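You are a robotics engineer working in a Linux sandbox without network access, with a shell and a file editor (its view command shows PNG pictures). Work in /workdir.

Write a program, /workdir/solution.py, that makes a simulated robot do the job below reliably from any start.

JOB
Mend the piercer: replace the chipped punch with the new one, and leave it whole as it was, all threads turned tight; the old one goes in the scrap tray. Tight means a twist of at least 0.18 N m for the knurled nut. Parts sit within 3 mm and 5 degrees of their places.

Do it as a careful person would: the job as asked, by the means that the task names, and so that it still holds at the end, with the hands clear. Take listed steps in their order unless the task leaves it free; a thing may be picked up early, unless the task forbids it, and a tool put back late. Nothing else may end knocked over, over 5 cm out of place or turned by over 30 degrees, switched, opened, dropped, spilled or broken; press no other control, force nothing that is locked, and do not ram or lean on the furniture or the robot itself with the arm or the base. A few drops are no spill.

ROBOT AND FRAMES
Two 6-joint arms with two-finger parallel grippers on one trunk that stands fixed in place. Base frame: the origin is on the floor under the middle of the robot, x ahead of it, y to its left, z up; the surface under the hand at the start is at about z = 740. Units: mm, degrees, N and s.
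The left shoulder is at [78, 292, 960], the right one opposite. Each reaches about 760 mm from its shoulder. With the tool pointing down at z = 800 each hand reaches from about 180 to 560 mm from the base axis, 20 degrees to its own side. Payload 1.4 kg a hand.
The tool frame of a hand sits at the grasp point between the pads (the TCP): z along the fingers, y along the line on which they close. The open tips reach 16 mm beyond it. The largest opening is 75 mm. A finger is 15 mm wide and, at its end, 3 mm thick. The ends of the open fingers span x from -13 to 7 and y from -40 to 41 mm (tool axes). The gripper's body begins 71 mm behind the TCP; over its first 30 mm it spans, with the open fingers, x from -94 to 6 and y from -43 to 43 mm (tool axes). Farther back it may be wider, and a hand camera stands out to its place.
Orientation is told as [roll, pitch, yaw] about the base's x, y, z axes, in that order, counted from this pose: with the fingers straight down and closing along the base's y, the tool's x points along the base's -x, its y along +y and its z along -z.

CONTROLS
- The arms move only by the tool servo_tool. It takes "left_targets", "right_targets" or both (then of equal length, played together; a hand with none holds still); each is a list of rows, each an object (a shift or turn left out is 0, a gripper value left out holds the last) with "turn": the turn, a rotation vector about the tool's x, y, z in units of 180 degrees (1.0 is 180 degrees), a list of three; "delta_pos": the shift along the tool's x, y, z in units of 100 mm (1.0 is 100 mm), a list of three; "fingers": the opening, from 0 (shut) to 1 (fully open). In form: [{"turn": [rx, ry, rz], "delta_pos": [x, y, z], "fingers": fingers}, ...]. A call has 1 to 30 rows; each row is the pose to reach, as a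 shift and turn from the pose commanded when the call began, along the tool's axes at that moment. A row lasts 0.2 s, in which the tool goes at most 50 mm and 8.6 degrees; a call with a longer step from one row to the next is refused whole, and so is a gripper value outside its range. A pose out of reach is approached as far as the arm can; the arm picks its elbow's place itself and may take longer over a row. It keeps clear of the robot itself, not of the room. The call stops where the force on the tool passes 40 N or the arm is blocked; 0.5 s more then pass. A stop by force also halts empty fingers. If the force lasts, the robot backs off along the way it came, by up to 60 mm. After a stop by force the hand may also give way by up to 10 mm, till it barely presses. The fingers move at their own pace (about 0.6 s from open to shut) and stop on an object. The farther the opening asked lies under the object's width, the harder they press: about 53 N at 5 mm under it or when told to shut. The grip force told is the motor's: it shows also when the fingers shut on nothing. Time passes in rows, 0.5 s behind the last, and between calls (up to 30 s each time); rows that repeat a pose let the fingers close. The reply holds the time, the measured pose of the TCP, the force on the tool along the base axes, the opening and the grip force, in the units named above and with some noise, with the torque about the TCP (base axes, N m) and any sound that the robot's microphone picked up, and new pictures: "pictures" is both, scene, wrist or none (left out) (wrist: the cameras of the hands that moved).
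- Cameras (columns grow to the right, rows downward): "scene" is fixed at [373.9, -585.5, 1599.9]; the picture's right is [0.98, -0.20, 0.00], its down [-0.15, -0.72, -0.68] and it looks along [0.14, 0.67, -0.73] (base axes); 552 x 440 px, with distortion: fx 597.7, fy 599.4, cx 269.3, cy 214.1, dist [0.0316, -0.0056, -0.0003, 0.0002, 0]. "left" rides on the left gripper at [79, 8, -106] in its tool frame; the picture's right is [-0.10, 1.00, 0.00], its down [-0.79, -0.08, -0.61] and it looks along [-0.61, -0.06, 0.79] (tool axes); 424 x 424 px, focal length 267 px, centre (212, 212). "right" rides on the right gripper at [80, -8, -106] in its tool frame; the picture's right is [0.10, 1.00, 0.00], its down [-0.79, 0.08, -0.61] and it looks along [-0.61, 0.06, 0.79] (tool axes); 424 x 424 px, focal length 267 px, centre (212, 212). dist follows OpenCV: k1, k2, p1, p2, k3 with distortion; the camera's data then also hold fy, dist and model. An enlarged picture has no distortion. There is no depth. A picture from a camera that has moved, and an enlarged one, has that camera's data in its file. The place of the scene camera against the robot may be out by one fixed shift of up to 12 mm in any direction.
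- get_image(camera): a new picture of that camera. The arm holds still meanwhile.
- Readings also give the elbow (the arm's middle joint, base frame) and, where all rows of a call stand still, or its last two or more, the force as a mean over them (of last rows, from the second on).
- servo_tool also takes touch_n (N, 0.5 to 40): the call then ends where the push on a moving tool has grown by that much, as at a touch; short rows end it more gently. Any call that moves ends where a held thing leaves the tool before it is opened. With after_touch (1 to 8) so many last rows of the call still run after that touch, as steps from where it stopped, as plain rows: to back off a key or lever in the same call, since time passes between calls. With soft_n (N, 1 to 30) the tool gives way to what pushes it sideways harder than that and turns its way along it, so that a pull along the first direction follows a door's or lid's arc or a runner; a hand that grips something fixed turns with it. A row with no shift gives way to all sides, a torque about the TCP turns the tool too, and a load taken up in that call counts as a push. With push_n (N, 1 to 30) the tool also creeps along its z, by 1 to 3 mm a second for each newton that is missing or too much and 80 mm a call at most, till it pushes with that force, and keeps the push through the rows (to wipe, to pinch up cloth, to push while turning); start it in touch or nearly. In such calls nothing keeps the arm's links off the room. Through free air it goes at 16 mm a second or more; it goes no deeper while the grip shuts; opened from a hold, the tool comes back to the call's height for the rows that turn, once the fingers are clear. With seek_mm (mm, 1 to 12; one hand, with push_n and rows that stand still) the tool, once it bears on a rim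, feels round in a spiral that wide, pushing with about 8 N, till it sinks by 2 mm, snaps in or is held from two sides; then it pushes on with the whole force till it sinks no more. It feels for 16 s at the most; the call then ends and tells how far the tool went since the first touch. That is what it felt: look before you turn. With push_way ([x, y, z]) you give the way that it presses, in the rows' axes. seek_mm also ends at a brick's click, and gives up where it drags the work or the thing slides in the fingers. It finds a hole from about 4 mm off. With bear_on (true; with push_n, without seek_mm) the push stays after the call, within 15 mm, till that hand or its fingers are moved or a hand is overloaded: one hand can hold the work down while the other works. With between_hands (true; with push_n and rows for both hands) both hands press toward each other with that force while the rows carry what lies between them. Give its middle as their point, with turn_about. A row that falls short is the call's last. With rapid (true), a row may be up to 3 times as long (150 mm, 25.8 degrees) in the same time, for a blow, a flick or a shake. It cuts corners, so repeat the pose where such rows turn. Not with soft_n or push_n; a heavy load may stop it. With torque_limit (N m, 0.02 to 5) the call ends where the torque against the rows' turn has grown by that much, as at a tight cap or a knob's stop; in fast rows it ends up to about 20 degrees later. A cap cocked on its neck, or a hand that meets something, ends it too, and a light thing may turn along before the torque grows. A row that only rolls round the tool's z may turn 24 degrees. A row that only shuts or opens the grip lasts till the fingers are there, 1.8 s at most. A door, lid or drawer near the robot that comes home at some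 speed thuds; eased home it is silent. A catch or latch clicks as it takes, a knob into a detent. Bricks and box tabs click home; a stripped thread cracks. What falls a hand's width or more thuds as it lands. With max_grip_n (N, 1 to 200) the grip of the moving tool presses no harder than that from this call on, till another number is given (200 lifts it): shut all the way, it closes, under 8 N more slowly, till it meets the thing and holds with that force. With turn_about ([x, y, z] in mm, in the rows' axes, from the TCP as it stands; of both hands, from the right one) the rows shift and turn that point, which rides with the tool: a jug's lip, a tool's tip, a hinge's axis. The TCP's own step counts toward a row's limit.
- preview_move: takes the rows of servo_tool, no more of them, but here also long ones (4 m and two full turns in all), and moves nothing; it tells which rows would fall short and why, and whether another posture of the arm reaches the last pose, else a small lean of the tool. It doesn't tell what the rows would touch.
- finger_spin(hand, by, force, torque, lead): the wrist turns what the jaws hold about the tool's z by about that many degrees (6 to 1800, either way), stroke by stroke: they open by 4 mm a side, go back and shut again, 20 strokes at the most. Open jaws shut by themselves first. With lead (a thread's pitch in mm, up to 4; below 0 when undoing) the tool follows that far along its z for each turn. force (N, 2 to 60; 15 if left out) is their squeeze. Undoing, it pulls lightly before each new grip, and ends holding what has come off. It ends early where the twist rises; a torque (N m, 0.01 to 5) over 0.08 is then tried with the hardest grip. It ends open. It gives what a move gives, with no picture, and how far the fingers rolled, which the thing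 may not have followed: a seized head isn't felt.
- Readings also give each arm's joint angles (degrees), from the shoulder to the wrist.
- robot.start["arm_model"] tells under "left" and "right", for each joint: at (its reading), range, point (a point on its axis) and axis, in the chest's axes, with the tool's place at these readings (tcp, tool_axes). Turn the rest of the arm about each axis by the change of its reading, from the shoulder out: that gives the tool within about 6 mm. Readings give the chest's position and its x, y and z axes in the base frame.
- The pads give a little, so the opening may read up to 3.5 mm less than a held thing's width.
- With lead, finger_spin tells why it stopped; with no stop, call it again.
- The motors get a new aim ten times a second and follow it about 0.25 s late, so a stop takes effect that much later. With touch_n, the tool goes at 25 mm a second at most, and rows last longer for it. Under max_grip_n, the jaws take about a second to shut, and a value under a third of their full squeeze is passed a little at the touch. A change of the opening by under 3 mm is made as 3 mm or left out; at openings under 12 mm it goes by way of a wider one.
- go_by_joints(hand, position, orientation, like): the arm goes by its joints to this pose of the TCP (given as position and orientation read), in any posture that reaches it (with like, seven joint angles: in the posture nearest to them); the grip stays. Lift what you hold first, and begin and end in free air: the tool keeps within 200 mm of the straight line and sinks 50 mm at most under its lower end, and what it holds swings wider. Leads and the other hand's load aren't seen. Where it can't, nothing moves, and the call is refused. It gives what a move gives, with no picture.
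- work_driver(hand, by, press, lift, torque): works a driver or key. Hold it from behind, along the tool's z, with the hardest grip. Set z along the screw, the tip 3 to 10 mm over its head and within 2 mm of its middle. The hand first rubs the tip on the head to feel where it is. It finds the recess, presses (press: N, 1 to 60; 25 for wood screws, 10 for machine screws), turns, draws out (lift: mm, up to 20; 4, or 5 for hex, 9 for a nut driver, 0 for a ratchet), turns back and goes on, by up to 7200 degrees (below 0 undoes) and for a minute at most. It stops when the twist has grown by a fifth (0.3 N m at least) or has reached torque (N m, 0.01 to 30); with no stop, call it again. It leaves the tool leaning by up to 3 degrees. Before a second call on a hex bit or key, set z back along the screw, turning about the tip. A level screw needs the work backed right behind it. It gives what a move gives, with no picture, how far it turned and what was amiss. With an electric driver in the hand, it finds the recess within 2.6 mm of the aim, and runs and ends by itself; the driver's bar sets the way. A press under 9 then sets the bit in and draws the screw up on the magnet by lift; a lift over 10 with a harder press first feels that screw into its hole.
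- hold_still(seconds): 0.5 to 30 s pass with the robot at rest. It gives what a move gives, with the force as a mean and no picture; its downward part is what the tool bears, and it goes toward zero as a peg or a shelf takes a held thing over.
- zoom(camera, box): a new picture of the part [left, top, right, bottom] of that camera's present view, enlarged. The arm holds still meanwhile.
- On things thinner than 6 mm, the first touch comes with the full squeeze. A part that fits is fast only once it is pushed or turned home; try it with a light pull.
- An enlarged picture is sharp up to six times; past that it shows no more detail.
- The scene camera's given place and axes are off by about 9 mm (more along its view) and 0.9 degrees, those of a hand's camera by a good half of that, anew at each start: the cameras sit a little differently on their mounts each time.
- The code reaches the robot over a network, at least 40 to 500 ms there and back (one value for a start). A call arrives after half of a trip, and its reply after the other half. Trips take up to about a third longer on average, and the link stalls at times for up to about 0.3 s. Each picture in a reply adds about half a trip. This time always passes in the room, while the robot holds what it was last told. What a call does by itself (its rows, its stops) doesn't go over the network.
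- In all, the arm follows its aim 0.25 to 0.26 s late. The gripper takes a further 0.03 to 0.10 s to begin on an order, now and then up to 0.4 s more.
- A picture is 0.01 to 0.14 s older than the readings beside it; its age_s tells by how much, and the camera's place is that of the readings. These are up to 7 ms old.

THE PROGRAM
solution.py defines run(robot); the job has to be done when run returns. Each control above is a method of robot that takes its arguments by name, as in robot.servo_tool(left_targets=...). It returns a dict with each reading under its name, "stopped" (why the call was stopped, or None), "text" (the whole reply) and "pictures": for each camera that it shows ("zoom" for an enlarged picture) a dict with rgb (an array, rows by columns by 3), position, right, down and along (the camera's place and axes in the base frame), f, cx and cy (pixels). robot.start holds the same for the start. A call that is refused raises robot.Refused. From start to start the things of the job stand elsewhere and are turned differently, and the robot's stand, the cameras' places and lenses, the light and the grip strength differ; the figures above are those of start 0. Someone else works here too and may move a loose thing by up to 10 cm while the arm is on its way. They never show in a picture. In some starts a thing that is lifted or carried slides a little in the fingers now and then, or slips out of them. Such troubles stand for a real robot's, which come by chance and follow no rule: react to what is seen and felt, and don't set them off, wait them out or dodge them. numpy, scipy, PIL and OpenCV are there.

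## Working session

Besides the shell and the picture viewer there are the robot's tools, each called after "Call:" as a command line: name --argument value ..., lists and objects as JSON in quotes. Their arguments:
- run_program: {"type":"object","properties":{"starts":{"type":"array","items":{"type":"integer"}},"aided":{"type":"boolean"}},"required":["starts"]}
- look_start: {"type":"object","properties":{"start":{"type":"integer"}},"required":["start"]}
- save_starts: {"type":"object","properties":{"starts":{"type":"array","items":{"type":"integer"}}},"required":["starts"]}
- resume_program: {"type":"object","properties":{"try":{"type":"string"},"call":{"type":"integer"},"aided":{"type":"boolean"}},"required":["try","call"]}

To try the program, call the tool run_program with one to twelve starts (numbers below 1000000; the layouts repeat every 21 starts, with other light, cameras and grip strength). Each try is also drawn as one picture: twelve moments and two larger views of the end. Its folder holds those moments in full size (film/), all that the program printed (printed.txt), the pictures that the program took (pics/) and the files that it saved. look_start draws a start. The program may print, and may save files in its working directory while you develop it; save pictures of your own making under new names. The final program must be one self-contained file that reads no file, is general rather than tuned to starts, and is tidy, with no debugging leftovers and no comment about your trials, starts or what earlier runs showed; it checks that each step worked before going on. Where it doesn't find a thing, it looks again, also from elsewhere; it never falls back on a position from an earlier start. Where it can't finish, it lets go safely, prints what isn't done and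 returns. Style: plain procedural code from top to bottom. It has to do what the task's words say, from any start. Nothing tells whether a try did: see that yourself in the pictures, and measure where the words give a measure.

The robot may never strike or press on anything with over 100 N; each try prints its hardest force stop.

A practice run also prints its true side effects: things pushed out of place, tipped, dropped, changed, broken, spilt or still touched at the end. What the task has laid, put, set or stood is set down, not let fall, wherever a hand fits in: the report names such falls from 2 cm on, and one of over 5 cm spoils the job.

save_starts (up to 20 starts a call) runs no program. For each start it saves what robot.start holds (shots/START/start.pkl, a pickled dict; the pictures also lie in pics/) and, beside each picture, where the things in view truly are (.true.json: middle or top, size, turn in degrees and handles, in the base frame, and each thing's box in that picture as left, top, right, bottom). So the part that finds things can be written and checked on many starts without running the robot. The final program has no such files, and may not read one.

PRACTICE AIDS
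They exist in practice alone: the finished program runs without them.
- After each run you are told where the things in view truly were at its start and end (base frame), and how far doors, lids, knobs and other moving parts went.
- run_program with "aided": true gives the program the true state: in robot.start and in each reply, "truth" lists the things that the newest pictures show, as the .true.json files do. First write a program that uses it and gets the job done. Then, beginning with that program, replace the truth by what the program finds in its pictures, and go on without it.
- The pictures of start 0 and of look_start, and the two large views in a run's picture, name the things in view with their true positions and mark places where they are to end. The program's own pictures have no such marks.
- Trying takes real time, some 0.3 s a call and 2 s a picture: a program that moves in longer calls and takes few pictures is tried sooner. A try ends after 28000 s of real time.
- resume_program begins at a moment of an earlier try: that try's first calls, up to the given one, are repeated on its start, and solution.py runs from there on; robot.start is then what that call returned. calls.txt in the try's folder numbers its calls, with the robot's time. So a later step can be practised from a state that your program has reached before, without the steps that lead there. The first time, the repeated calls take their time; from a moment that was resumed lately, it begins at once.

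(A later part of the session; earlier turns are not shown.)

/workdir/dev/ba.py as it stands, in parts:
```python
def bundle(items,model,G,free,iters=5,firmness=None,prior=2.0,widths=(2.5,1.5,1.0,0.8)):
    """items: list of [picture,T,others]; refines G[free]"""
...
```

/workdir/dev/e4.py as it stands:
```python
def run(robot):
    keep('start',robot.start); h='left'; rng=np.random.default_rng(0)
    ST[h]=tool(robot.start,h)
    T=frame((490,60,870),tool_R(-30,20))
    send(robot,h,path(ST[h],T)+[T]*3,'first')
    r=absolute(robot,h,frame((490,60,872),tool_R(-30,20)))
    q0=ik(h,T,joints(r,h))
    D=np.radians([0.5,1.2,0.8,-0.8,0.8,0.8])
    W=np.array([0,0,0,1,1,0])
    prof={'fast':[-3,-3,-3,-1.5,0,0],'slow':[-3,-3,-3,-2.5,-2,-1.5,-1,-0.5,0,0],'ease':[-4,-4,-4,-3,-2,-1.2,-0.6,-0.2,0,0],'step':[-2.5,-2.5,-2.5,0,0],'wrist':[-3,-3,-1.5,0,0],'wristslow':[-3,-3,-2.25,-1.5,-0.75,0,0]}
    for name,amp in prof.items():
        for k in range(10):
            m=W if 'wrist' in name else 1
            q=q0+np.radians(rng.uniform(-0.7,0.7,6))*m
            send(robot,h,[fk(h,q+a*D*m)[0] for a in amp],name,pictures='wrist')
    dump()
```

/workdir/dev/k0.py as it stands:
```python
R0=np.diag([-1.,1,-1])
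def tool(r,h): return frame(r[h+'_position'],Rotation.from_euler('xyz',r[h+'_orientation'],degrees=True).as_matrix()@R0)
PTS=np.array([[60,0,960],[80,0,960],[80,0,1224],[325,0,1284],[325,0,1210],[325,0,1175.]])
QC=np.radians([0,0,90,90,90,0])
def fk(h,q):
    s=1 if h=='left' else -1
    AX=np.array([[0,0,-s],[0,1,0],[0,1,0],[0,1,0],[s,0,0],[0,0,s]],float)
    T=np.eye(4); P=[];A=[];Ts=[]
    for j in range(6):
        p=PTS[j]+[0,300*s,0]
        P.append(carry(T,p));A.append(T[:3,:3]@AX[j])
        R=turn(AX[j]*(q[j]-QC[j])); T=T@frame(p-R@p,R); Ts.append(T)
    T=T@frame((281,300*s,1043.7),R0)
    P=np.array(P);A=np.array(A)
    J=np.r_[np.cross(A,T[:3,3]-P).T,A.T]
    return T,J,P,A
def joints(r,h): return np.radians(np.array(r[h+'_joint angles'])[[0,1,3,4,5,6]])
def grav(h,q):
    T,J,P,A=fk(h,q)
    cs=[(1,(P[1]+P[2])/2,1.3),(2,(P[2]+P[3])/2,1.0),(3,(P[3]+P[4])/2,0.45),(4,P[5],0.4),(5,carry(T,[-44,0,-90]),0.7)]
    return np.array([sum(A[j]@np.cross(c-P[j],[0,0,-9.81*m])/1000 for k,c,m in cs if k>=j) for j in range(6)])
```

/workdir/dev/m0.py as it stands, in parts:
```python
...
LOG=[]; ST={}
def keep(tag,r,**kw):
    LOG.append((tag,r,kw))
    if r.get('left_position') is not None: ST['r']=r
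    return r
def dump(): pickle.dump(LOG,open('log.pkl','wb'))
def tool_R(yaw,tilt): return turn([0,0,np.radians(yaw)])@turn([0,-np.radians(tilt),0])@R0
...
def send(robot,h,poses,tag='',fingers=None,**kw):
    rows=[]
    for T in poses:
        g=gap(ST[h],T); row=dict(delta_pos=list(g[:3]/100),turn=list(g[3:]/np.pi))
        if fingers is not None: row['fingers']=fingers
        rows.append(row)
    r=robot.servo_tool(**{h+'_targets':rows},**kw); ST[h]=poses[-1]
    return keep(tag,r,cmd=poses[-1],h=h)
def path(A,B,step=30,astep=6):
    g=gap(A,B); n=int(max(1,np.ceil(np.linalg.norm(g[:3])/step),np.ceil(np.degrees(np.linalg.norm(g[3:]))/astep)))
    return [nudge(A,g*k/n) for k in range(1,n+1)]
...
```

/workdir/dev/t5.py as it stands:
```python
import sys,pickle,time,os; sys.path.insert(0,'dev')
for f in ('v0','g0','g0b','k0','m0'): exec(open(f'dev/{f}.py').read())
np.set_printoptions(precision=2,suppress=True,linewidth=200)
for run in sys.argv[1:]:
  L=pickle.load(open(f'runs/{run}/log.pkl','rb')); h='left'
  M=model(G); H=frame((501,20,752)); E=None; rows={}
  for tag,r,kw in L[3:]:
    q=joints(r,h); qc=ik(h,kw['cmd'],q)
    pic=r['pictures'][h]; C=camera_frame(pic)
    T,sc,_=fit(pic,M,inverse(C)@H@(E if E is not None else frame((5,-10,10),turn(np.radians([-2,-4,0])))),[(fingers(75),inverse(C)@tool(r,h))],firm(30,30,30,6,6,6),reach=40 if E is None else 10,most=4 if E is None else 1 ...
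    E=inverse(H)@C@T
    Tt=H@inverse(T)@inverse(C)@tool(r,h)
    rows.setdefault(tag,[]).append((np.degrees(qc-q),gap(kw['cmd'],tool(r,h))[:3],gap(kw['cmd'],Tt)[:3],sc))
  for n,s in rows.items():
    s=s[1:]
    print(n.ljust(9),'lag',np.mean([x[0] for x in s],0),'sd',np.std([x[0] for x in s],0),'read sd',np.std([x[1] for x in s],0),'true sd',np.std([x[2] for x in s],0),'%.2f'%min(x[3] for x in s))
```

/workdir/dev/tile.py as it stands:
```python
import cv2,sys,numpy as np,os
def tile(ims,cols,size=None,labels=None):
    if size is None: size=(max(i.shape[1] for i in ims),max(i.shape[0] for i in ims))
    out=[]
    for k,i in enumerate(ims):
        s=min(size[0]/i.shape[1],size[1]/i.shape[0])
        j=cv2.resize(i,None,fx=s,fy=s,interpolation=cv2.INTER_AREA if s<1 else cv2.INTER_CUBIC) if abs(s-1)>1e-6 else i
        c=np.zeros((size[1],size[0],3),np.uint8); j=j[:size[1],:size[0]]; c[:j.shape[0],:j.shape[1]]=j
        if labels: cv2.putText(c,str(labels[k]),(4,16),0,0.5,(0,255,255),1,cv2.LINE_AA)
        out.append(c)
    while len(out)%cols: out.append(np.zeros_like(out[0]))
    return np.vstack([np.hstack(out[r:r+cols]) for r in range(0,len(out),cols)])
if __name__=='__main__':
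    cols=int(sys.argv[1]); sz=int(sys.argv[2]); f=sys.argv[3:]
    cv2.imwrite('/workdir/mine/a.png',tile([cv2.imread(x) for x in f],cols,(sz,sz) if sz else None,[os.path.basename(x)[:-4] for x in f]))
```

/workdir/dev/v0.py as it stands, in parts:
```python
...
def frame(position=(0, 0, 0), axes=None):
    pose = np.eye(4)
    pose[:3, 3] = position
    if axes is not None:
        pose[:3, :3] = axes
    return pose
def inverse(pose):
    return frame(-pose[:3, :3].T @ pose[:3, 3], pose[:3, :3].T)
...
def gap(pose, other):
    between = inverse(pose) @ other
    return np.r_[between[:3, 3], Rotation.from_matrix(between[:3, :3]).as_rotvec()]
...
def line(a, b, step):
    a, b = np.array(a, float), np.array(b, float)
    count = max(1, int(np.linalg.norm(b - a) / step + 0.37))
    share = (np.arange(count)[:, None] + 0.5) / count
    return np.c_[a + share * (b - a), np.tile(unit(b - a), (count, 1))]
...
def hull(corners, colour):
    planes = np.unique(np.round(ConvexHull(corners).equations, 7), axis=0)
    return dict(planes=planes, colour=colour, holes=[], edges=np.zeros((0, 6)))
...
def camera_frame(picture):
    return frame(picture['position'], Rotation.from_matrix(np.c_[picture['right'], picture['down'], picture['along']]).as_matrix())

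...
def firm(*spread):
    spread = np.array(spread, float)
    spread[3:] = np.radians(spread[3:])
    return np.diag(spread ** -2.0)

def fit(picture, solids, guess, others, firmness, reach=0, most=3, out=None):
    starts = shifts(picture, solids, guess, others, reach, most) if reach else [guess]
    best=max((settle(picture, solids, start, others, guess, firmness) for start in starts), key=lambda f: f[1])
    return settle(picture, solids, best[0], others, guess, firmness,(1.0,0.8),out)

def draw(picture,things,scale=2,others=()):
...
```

Call:
run_program --starts '[3,4]'

```text
start 3: the program crashed; ended at 18 s after 10 calls; force stops 0; side effects: none; picture: runs/008_start3/film.png
truly, at the start (base frame, mm): thin punch middle [501.0, 56.0, 792.0], turned -90.0 degrees; thin punch middle [501.0, -16.0, 792.0], turned -90.0 degrees; new punch middle [583.0, -209.0, 780.0], turned -108.0 degrees; retainer plate middle [501.0, 20.0, 777.0], turned -90.0 degrees; knurled nut middle [501.0, 104.0, 790.0], turned -90.0 degrees; knurled nut middle [501.0, -64.0, 790.0], turned -90.0 degrees; chipped punch middle [501.0, 20.0, 792.0], turned -90.0 degrees; scrap tray top [531.0, 225.0, 756.0], turned 90.0 degrees; scrap tray middle [531.0, 225.0, 764.0], turned -90.0 degrees; punch holder middle [501.0, 20.0, 775.0], turned -90.0 degrees; repair board middle [481.0, 20.0, 746.0], turned -90.0 degrees; punch stand middle [541.0, -180.0, 758.0], turned -90.0 degrees; folded work shirt middle [490.0, 546.0, 769.0], turned -89.0 degrees; folded work shirt middle [507.0, 551.0, 749.0], turned -91.0 degrees
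truly, at the end (base frame, mm): thin punch middle [501.0, 56.0, 792.0], turned -90.0 degrees; thin punch middle [501.0, -16.0, 792.0], turned -90.0 degrees; new punch middle [583.0, -209.0, 780.0], turned -108.0 degrees; retainer plate middle [501.0, 20.0, 777.0], turned -90.0 degrees; knurled nut middle [501.0, 104.0, 790.0], turned -90.0 degrees; knurled nut middle [501.0, -64.0, 790.0], turned -90.0 degrees; chipped punch middle [501.0, 20.0, 792.0], turned -90.0 degrees; scrap tray top [531.0, 225.0, 756.0], turned 90.0 degrees; punch holder middle [501.0, 20.0, 775.0], turned -90.0 degrees; repair board middle [481.0, 20.0, 746.0], turned -90.0 degrees; scrap tray middle [531.0, 225.0, 764.0], turned -90.0 degrees; punch stand middle [541.0, -180.0, 758.0], turned -90.0 degrees; repair leaflet middle [788.0, 123.0, 873.0], turned -77.0 degrees
Traceback (most recent call last):
  File "solution.py", line 289, in run
    send(robot,h,[fk(h,q+a*D*m)[0] for a in amp],name,pictures='wrist')
    ~~~~^^^^^^^^^^^^^^^^^^^^^^^^^^^^^^^^^^^^^^^^^^^^^^^^^^^^^^^^^^^^^^^
  File "solution.py", line 267, in send
    r=robot.servo_tool(**{h+'_targets':rows},**kw); ST[h]=poses[-1]
Refused: row 1 steps farther than a row can; nothing moved

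start 4: the program crashed; ended at 19 s after 10 calls; force stops 0; side effects: none; picture: runs/008_start4/film.png
truly, at the start (base frame, mm): thin punch middle [501.0, 56.0, 792.0], turned -90.0 degrees; thin punch middle [501.0, -16.0, 792.0], turned -90.0 degrees; new punch middle [588.0, -204.0, 780.0], turned -88.0 degrees; retainer plate middle [501.0, 20.0, 777.0], turned -90.0 degrees; knurled nut middle [501.0, 104.0, 790.0], turned -90.0 degrees; knurled nut middle [501.0, -64.0, 790.0], turned -90.0 degrees; chipped punch middle [501.0, 20.0, 792.0], turned -90.0 degrees; scrap tray top [531.0, 225.0, 756.0], turned 90.0 degrees; punch stand middle [541.0, -180.0, 758.0], turned -90.0 degrees; repair board middle [481.0, 20.0, 746.0], turned -90.0 degrees; punch holder middle [501.0, 20.0, 775.0], turned -90.0 degrees; scrap tray middle [531.0, 225.0, 764.0], turned -90.0 degrees
truly, at the end (base frame, mm): thin punch middle [501.0, 56.0, 792.0], turned -90.0 degrees; thin punch middle [501.0, -16.0, 792.0], turned -90.0 degrees; new punch middle [588.0, -204.0, 780.0], turned -88.0 degrees; retainer plate middle [501.0, 20.0, 777.0], turned -90.0 degrees; knurled nut middle [501.0, 104.0, 790.0], turned -90.0 degrees; knurled nut middle [501.0, -64.0, 790.0], turned -90.0 degrees; chipped punch middle [501.0, 20.0, 792.0], turned -90.0 degrees; scrap tray top [531.0, 225.0, 756.0], turned 90.0 degrees; punch holder middle [501.0, 20.0, 775.0], turned -90.0 degrees; repair board middle [481.0, 20.0, 746.0], turned -90.0 degrees; scrap tray middle [531.0, 225.0, 764.0], turned -90.0 degrees; punch stand middle [541.0, -180.0, 758.0], turned -90.0 degrees; repair leaflet middle [808.0, 103.0, 873.0], turned -107.0 degrees
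Traceback (most recent call last):
  File "solution.py", line 289, in run
    send(robot,h,[fk(h,q+a*D*m)[0] for a in amp],name,pictures='wrist')
    ~~~~^^^^^^^^^^^^^^^^^^^^^^^^^^^^^^^^^^^^^^^^^^^^^^^^^^^^^^^^^^^^^^^
  File "solution.py", line 267, in send
    r=robot.servo_tool(**{h+'_targets':rows},**kw); ST[h]=poses[-1]
Refused: row 1 steps farther than a row can; nothing moved
```

```bash
cd /workdir; python3 dev/t5.py 008_start3 008_start4
```

```text
Traceback (most recent call last):
  File "/workdir/dev/t5.py", line 5, in <module>
    L=pickle.load(open(f'runs/{run}/log.pkl','rb')); h='left'
                  ~~~~^^^^^^^^^^^^^^^^^^^^^^^^^^^^
FileNotFoundError: [Errno 2] No such file or directory: 'runs/008_start3/log.pkl'
```

```bash
cd /workdir; python3 - <<'EOF'
s=open('dev/m0.py').read()
s=s.replace("""    rows=[]
    for T in poses:
""","""    rows=[]
    poses=[P for A,B in zip([ST[h]]+poses,poses) for P in path(A,B,48,8)]
    for T in poses:
""")
open('dev/m0.py','w').write(s)
EOF
cat dev/v0.py dev/k0.py dev/m0.py dev/e4.py > solution.py
```

```text
(no output)
```

Call:
run_program --starts '[3,4]'

```text
start 3: the program ran to its end; ended at 139 s after 62 calls; force stops 0; side effects: none; picture: runs/009_start3/film.png
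truly, at the start (base frame, mm): thin punch middle [501.0, 56.0, 792.0], turned -90.0 degrees; thin punch middle [501.0, -16.0, 792.0], turned -90.0 degrees; new punch middle [583.0, -209.0, 780.0], turned -108.0 degrees; retainer plate middle [501.0, 20.0, 777.0], turned -90.0 degrees; knurled nut middle [501.0, 104.0, 790.0], turned -90.0 degrees; knurled nut middle [501.0, -64.0, 790.0], turned -90.0 degrees; chipped punch middle [501.0, 20.0, 792.0], turned -90.0 degrees; scrap tray top [531.0, 225.0, 756.0], turned 90.0 degrees; scrap tray middle [531.0, 225.0, 764.0], turned -90.0 degrees; punch holder middle [501.0, 20.0, 775.0], turned -90.0 degrees; repair board middle [481.0, 20.0, 746.0], turned -90.0 degrees; punch stand middle [541.0, -180.0, 758.0], turned -90.0 degrees; folded work shirt middle [490.0, 546.0, 769.0], turned -89.0 degrees; folded work shirt middle [507.0, 551.0, 749.0], turned -91.0 degrees
truly, at the end (base frame, mm): thin punch middle [501.0, 56.0, 792.0], turned -90.0 degrees; thin punch middle [501.0, -16.0, 792.0], turned -90.0 degrees; new punch middle [583.0, -209.0, 780.0], turned -108.0 degrees; retainer plate middle [501.0, 20.0, 777.0], turned -90.0 degrees; knurled nut middle [501.0, 104.0, 790.0], turned -90.0 degrees; knurled nut middle [501.0, -64.0, 790.0], turned -90.0 degrees; chipped punch middle [501.0, 20.0, 792.0], turned -90.0 degrees; scrap tray top [531.0, 225.0, 756.0], turned 90.0 degrees; punch holder middle [501.0, 20.0, 775.0], turned -90.0 degrees; repair board middle [481.0, 20.0, 746.0], turned -90.0 degrees; scrap tray middle [531.0, 225.0, 764.0], turned -90.0 degrees; punch stand middle [541.0, -180.0, 758.0], turned -90.0 degrees; repair leaflet middle [788.0, 123.0, 873.0], turned -77.0 degrees

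start 4: the program ran to its end; ended at 147 s after 62 calls; force stops 0; side effects: none; picture: runs/009_start4/film.png
truly, at the start (base frame, mm): thin punch middle [501.0, 56.0, 792.0], turned -90.0 degrees; thin punch middle [501.0, -16.0, 792.0], turned -90.0 degrees; new punch middle [588.0, -204.0, 780.0], turned -88.0 degrees; retainer plate middle [501.0, 20.0, 777.0], turned -90.0 degrees; knurled nut middle [501.0, 104.0, 790.0], turned -90.0 degrees; knurled nut middle [501.0, -64.0, 790.0], turned -90.0 degrees; chipped punch middle [501.0, 20.0, 792.0], turned -90.0 degrees; scrap tray top [531.0, 225.0, 756.0], turned 90.0 degrees; punch stand middle [541.0, -180.0, 758.0], turned -90.0 degrees; repair board middle [481.0, 20.0, 746.0], turned -90.0 degrees; punch holder middle [501.0, 20.0, 775.0], turned -90.0 degrees; scrap tray middle [531.0, 225.0, 764.0], turned -90.0 degrees
truly, at the end (base frame, mm): thin punch middle [501.0, 56.0, 792.0], turned -90.0 degrees; thin punch middle [501.0, -16.0, 792.0], turned -90.0 degrees; new punch middle [588.0, -204.0, 780.0], turned -88.0 degrees; retainer plate middle [501.0, 20.0, 777.0], turned -90.0 degrees; knurled nut middle [501.0, 104.0, 790.0], turned -90.0 degrees; knurled nut middle [501.0, -64.0, 790.0], turned -90.0 degrees; chipped punch middle [501.0, 20.0, 792.0], turned -90.0 degrees; scrap tray top [531.0, 225.0, 756.0], turned 90.0 degrees; punch holder middle [501.0, 20.0, 775.0], turned -90.0 degrees; repair board middle [481.0, 20.0, 746.0], turned -90.0 degrees; scrap tray middle [531.0, 225.0, 764.0], turned -90.0 degrees; punch stand middle [541.0, -180.0, 758.0], turned -90.0 degrees; repair leaflet middle [808.0, 103.0, 873.0], turned -107.0 degrees
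```

```bash
cd /workdir; python3 dev/t5.py 009_start3 009_start4
```

```text
fast      lag [ 0.41  1.09  0.28 -0.31  0.49  0.46] sd [0.07 0.29 0.48 0.26 0.12 0.14] read sd [1.46 0.63 1.25] true sd [1.29 0.55 1.42] 0.73
slow      lag [ 0.32  0.96  0.16 -0.23  0.46  0.49] sd [0.1  0.12 0.26 0.19 0.16 0.12] read sd [0.7  0.63 0.78] true sd [0.62 0.65 0.92] 0.73
ease      lag [ 0.36  0.99  0.12 -0.25  0.7   0.55] sd [0.08 0.15 0.32 0.15 0.09 0.1 ] read sd [1.06 0.46 0.96] true sd [1.03 0.48 0.94] 0.73
step      lag [ 0.23  1.03  0.49 -0.24  0.36  0.36] sd [0.14 0.29 0.58 0.32 0.15 0.11] read sd [2.06 1.26 2.04] true sd [1.95 1.25 1.94] 0.74
wrist     lag [ 0.08  0.54 -0.22 -0.38  0.43 -0.12] sd [0.07 0.17 0.4  0.3  0.09 0.03] read sd [1.21 0.44 0.58] true sd [1.22 0.55 0.6 ] 0.72
wristslow lag [ 0.03  0.25 -0.17 -0.75  0.41 -0.02] sd [0.03 0.03 0.24 0.25 0.06 0.03] read sd [1.06 0.26 0.95] true sd [1.02 0.39 1.01] 0.72
fast      lag [ 0.42  1.24  0.23 -0.25  0.52  0.38] sd [0.13 0.31 0.43 0.29 0.16 0.2 ] read sd [1.09 1.15 1.81] true sd [1.1  1.13 1.91] 0.71
slow      lag [ 0.34  0.81  0.45 -0.51  0.56  0.47] sd [0.09 0.31 0.43 0.28 0.1  0.14] read sd [0.73 0.78 1.26] true sd [0.81 0.76 1.28] 0.70
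ease      lag [ 0.4   1.08  0.03 -0.27  0.6   0.42] sd [0.08 0.19 0.3  0.2  0.11 0.11] read sd [0.89 0.81 0.97] true sd [0.92 0.85 1.05] 0.72
step      lag [ 0.36  1.21 -0.18  0.12  0.51  0.28] sd [0.18 0.46 0.89 0.44 0.15 0.18] read sd [2.57 1.41 2.23] true sd [2.65 1.4  2.  ] 0.71
wrist     lag [ 0.07  0.27 -0.09 -0.56  0.51 -0.16] sd [0.07 0.04 0.34 0.29 0.16 0.05] read sd [1.3  0.55 1.31] true sd [1.27 0.57 1.35] 0.70
wristslow lag [ 0.04  0.22 -0.2  -0.7   0.49 -0.06] sd [0.   0.04 0.19 0.19 0.09 0.05] read sd [1.26 0.2  0.63] true sd [1.2  0.31 0.62] 0.70
```

```bash
cd /workdir
cat > dev/e5.py <<'EOF'
def go(robot,h,T,**kw):
    P=path(ST[h],T)+[T]*2
    return send(robot,h,P,**kw)
def run(robot):
    keep('start',robot.start)
    for h in ('left','right'): ST[h]=tool(robot.start,h)
    go(robot,'left',frame((400,60,900),tool_R(0,0)))
    go(robot,'right',frame((400,-150,930),tool_R(70,20)))
    go(robot,'right',frame((400,-60,930),tool_R(90,42)),pictures='wrist',tag='side')
    keep('z',robot.zoom(camera='right',box=[140,100,284,244]))
    go(robot,'left',frame((400,80,900),tool_R(-50,0)))
    keep('z',robot.zoom(camera='right',box=[110,70,314,274]))
    go(robot,'left',frame((400,80,900),tool_R(-90,0)),fingers=0.35)
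    keep('z',robot.zoom(camera='right',box=[110,70,314,274]))
    go(robot,'right',frame((400,-250,950),tool_R(40,10)))
    go(robot,'left',frame((400,200,900),tool_R(0,0)))
    for h in ('left','right'):
      for f in (1,0.6,0.35,0.2):
        go(robot,h,ST[h],fingers=f); go(robot,h,ST[h],fingers=f)
        keep('tips '+h,robot.zoom(camera=h,box=[112,112,312,312]),r0=ST['r'])
    dump()
EOF
sed -i 's/def keep(tag,r,\*\*kw)/def keep(tag,r,**kw)/' dev/m0.py
cat dev/v0.py dev/k0.py dev/m0.py dev/e5.py > solution.py
```

```text
(no output)
```

Call:
run_program --starts '[0]'

```text
start 0: the program ran to its end; ended at 57 s after 34 calls; force stops 0; side effects: none; picture: runs/010_start0/film.png
truly, at the start (base frame, mm): thin punch middle [501.0, 106.0, 792.0], turned -90.0 degrees; thin punch middle [501.0, 34.0, 792.0], turned -90.0 degrees; new punch middle [608.0, -174.0, 780.0], turned -130.0 degrees; retainer plate middle [501.0, 70.0, 777.0], turned -90.0 degrees; knurled nut middle [501.0, 154.0, 790.0], turned -90.0 degrees; knurled nut middle [501.0, -14.0, 790.0], turned -90.0 degrees; chipped punch middle [501.0, 70.0, 792.0], turned -90.0 degrees; scrap tray top [531.0, 275.0, 756.0], turned 90.0 degrees; repair board middle [481.0, 70.0, 746.0], turned -90.0 degrees; punch holder middle [501.0, 70.0, 775.0], turned -90.0 degrees; scrap tray middle [531.0, 275.0, 764.0], turned -90.0 degrees; punch stand middle [541.0, -130.0, 758.0], turned -90.0 degrees
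truly, at the end (base frame, mm): thin punch middle [501.0, 106.0, 792.0], turned -90.0 degrees; thin punch middle [501.0, 34.0, 792.0], turned -90.0 degrees; new punch middle [608.0, -174.0, 780.0], turned -130.0 degrees; retainer plate middle [501.0, 70.0, 777.0], turned -90.0 degrees; knurled nut middle [501.0, 154.0, 790.0], turned -90.0 degrees; knurled nut middle [501.0, -14.0, 790.0], turned -90.0 degrees; chipped punch middle [501.0, 70.0, 792.0], turned -90.0 degrees; scrap tray top [531.0, 275.0, 756.0], turned 90.0 degrees; scrap tray middle [531.0, 275.0, 764.0], turned -90.0 degrees; punch holder middle [501.0, 70.0, 775.0], turned -90.0 degrees; repair board middle [481.0, 70.0, 746.0], turned -90.0 degrees; punch stand middle [541.0, -130.0, 758.0], turned -90.0 degrees; repair leaflet middle [813.0, 148.0, 873.0], turned -74.0 degrees; folded work shirt middle [490.0, 596.0, 769.0], turned -89.0 degrees; folded work shirt middle [507.0, 601.0, 749.0], turned -91.0 degrees
```

```bash
cd /workdir/runs/010_start0/pics; python3 /workdir/dev/tile.py 3 500 $(ls *zoom.png | sed -n '1p;2p;3p;4p;6p;8p')
```

```text
(no output)
```

View /workdir/mine/a.png

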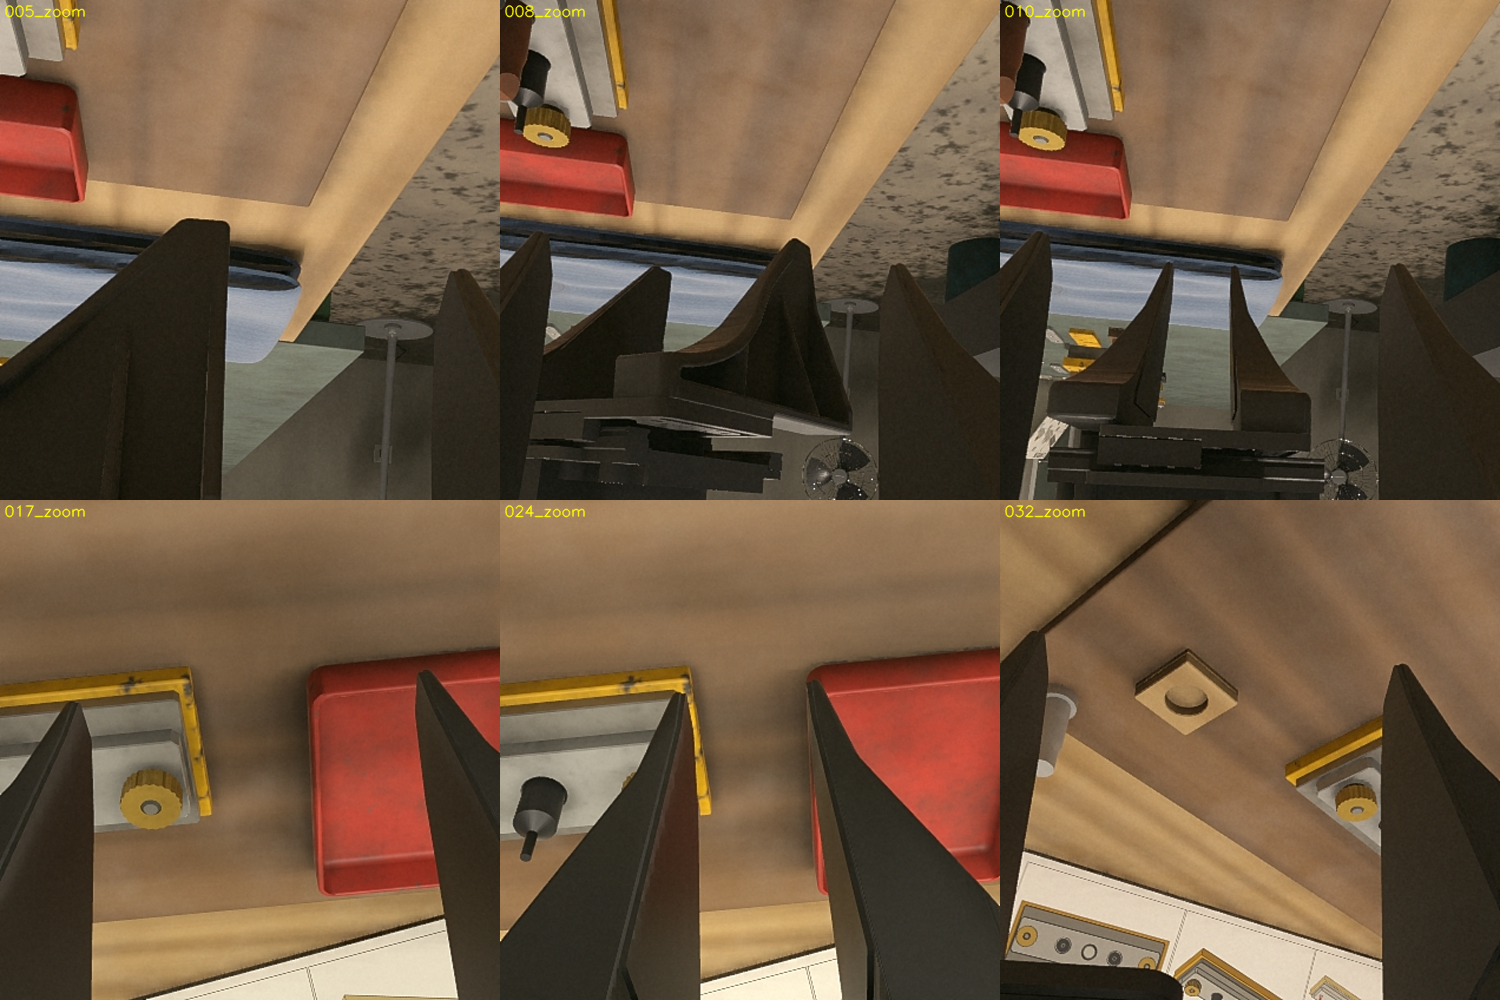

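```bash
cd /workdir; cat > dev/g1.py <<'EOF'
FG=dict(xa=6,xb=-6,t0=2.0,t1=9,xc=-40,y0=0.0,t2=3,yc=0.0,zt=16)
def tips(g,w):
    out=[]
    for s in (-1,1):
        P=lambda x,y,z:(x,s*(w/2+y),z)
        A,B,C,E=P(g['xa'],g['y0'],g['zt']),P(g['xb'],g['y0'],g['zt']),P(g['xc'],g['yc'],-25),P(g['xa'],g['yc'],-25)
        A1,B1,E1,C1=P(g['xa'],g['t0'],g['zt']),P(g['xb'],g['t0'],g['zt']),P(g['xa'],g['t1'],-25),P(g['xc'],g['t2'],-25)
        so=hull([A,B,C,E,A1,B1,E1,C1],BLACK)
        so['edges']=np.vstack([line(A,B,1.0),line(B,C,2),line(A1,np.array(A1)*0.5+np.array(E1)*0.5,1.0),line(A,A1,0.45)])
        out.append(so)
    return out
EOF
cat > dev/t6.py <<'EOF'
import sys,pickle,time,os; sys.path.insert(0,'dev')
for f in ('v0','g0','g0b','g1','k0','ba'): exec(open(f'dev/{f}.py').read())
from tile import tile
np.set_printoptions(precision=2,suppress=True,linewidth=200)
items=[]
FF=firm(4,4,4,.4,.4,.4)
def add(pic,r,h):
    g=inverse(camera_frame(pic))@tool(r,h)
    T,sc,_=fit(pic,tips(FG,75),g,[],FF,reach=18*pic['f']/267,most=3)
    items.append([pic,T,[],g,h])
for i in range(20):
    d=pickle.load(open(f'shots/{i}/start.pkl','rb'))
    for h in ('left','right'): add(d['pictures'][h],d,h)
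for run in ['006_start1','006_start3']:
  for tag,r in pickle.load(open(f'runs/{run}/log.pkl','rb')):
    if tag.startswith('pose'): last=r
    if tag.startswith('zoom'): add(r['pictures']['zoom'],last,tag.split()[1])
FG=bundle(items,lambda g:tips(g,75),FG,'xb t0 t1 xc y0 yc'.split(),6,firmness=FF)
E=np.array([gap(i[3],i[1]) for i in items[:40]]); E[:,3:]*=57.3
print(E[0::2].mean(0),E[0::2].std(0),E[1::2].mean(0),E[1::2].std(0))
print(np.array([gap(i[3],i[1]) for i in items[40:]])[:,:3].T)
ims=[]
for i in [items[k] for k in (3,10,46,52)]:
    im=draw(i[0],[(tips(FG,75),i[1])],3); ims.append(im[400:800,300:1000] if i[0]['f']<300 else im[700:1272,100:1272])
cv2.imwrite('mine/a.png',tile(ims,2,(800,420)))
EOF
python3 dev/t6.py
```

```text
0 0.789 {'xb': -6.58, 't0': 2.28, 't1': 9.51, 'xc': -41.0, 'y0': -0.2, 'yc': 0.78}
1 0.878 {'xb': -6.56, 't0': 2.44, 't1': 9.53, 'xc': -41.67, 'y0': -0.26, 'yc': 0.95}
2 0.887 {'xb': -6.59, 't0': 2.46, 't1': 9.51, 'xc': -41.82, 'y0': -0.29, 'yc': 0.99}
3 0.888 {'xb': -6.59, 't0': 2.45, 't1': 9.49, 'xc': -41.82, 'y0': -0.3, 'yc': 0.98}
4 0.889 {'xb': -6.59, 't0': 2.43, 't1': 9.48, 'xc': -41.8, 'y0': -0.31, 'yc': 0.97}
5 0.890 {'xb': -6.58, 't0': 2.42, 't1': 9.46, 'xc': -41.81, 'y0': -0.32, 'yc': 0.96}
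[-0.27 -1.3  -0.72  0.19 -0.72  0.06] [3.52 2.75 5.22 0.22 0.24 0.27] [ 2.86 -0.05 -1.9   0.01 -0.7  -0.12] [4.47 2.82 5.13 0.22 0.24 0.31]
[[  5.38  -6.71   5.21  -1.77  -1.46  -2.32  -2.7   -2.48   2.7   -2.45  -1.14  -1.46  -0.99  -1.49  -1.47  -3.45  -3.49  -3.18  -1.75  -0.64]
 [  1.38   7.39   1.74   4.93  -3.58  -4.11  -4.02  -4.34  -4.21  -4.47  -1.47  -1.24  -1.5   -1.33  -1.21   2.07   1.78   2.1    1.66   2.45]
 [-12.79   8.64 -12.99  -0.77  -1.47   2.14   2.16   2.39   5.91   2.24   6.03   6.6    6.39   6.43   6.48  -2.28  -2.28  -2.07  -4.5   -0.08]]
```

View /workdir/mine/a.png

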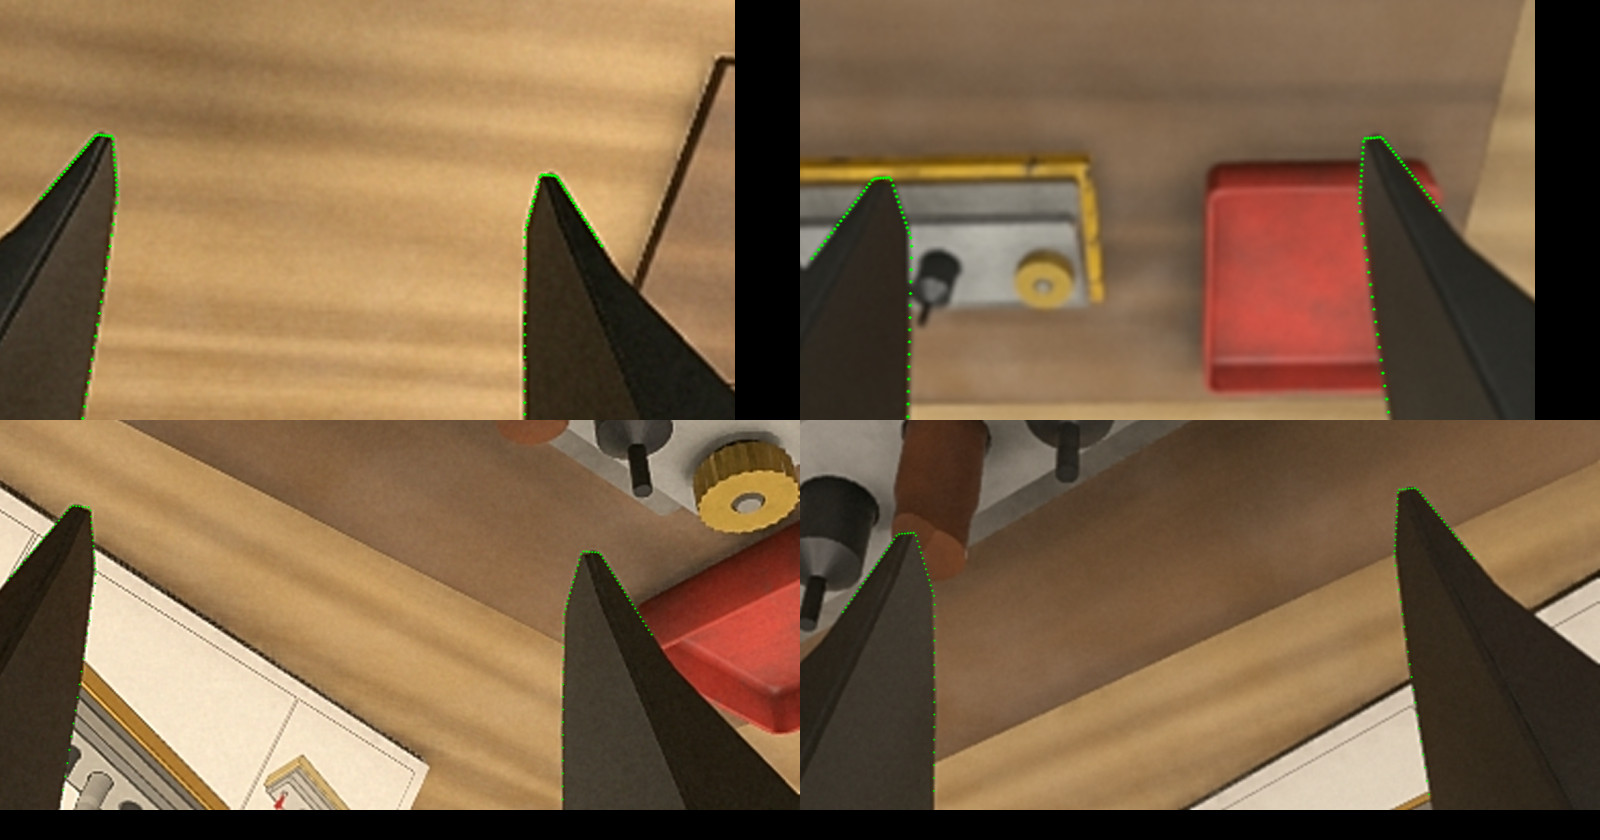

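```bash
cd /workdir; cat > dev/t7.py <<'EOF'
import sys,pickle,time,os; sys.path.insert(0,'dev')
for f in ('v0','g0','g0b','g1','k0','ba'): exec(open(f'dev/{f}.py').read())
np.set_printoptions(precision=2,suppress=True,linewidth=200)
FG.update(xb=-6.58,t0=2.42,t1=9.46,xc=-41.8,y0=-0.32,yc=0.96)
FF=firm(5,5,5,.02,.02,.02)
items=[]
def add(pic,r,h,w):
    g=inverse(camera_frame(pic))@tool(r,h)
    T,sc,_=max((fit(pic,tips(FG,w),frame((0,0,dz))@g,[],FF,reach=18*pic['f']/267,most=2) for dz in (-9,0,9)),key=lambda f:f[1])
    return [pic,T,[],g,h,sc]
for i in range(40):
    d=pickle.load(open(f'shots/{i}/start.pkl','rb'))
    for h in ('left','right'): items.append(add(d['pictures'][h],d,h,75))
FG=bundle(items,lambda g:tips(g,75),FG,'xb t0 t1 xc yc y0'.split(),4,firmness=FF)
E=np.array([gap(i[3],i[1]) for i in items])[:,:3]; print(E.mean(0),np.median(E,0),E.std(0),np.sort([i[5] for i in items])[:8], np.abs(E).max(0))
for tag,r,kw in pickle.load(open('runs/010_start0/log.pkl','rb')):
    if tag.startswith('tips'):
        h=tag.split()[1]; w=kw['r0'][h+'_gripper_width']; i=add(r['pictures']['zoom'],kw['r0'],h,w); print(h,w,gap(i[3],i[1])[:3],'%.2f'%i[5])
EOF
python3 dev/t7.py
```

```text
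0 0.891 {'xb': -6.67, 't0': 2.31, 't1': 9.65, 'xc': -41.08, 'yc': 0.97, 'y0': -0.38}
1 0.900 {'xb': -6.68, 't0': 2.31, 't1': 9.66, 'xc': -41.1, 'yc': 0.98, 'y0': -0.38}
2 0.901 {'xb': -6.68, 't0': 2.31, 't1': 9.66, 'xc': -41.11, 'yc': 0.98, 'y0': -0.38}
3 0.901 {'xb': -6.68, 't0': 2.31, 't1': 9.66, 'xc': -41.11, 'yc': 0.98, 'y0': -0.38}
[ 1.83 -0.33 -2.92] [ 1.95 -0.11 -2.68] [4.08 2.86 4.96] [0.77 0.8  0.81 0.81 0.82 0.83 0.84 0.84] [10.81  9.14 14.62]
left 74.5 [-4.28 -0.1   0.93] 0.75
left 45.5 [-3.76 -0.06  0.02] 0.75
left 26.5 [-2.69  0.   -2.16] 0.66
left 15.5 [-1.69  0.05 -3.71] 0.71
right 75.0 [ 3.51 -7.28  2.55] 0.82
right 45.0 [ 3.97 -7.39  1.7 ] 0.84
right 26.0 [ 4.82 -7.28  0.07] 0.80
right 15.0 [ 6.23 -7.33 -2.52] 0.76
```

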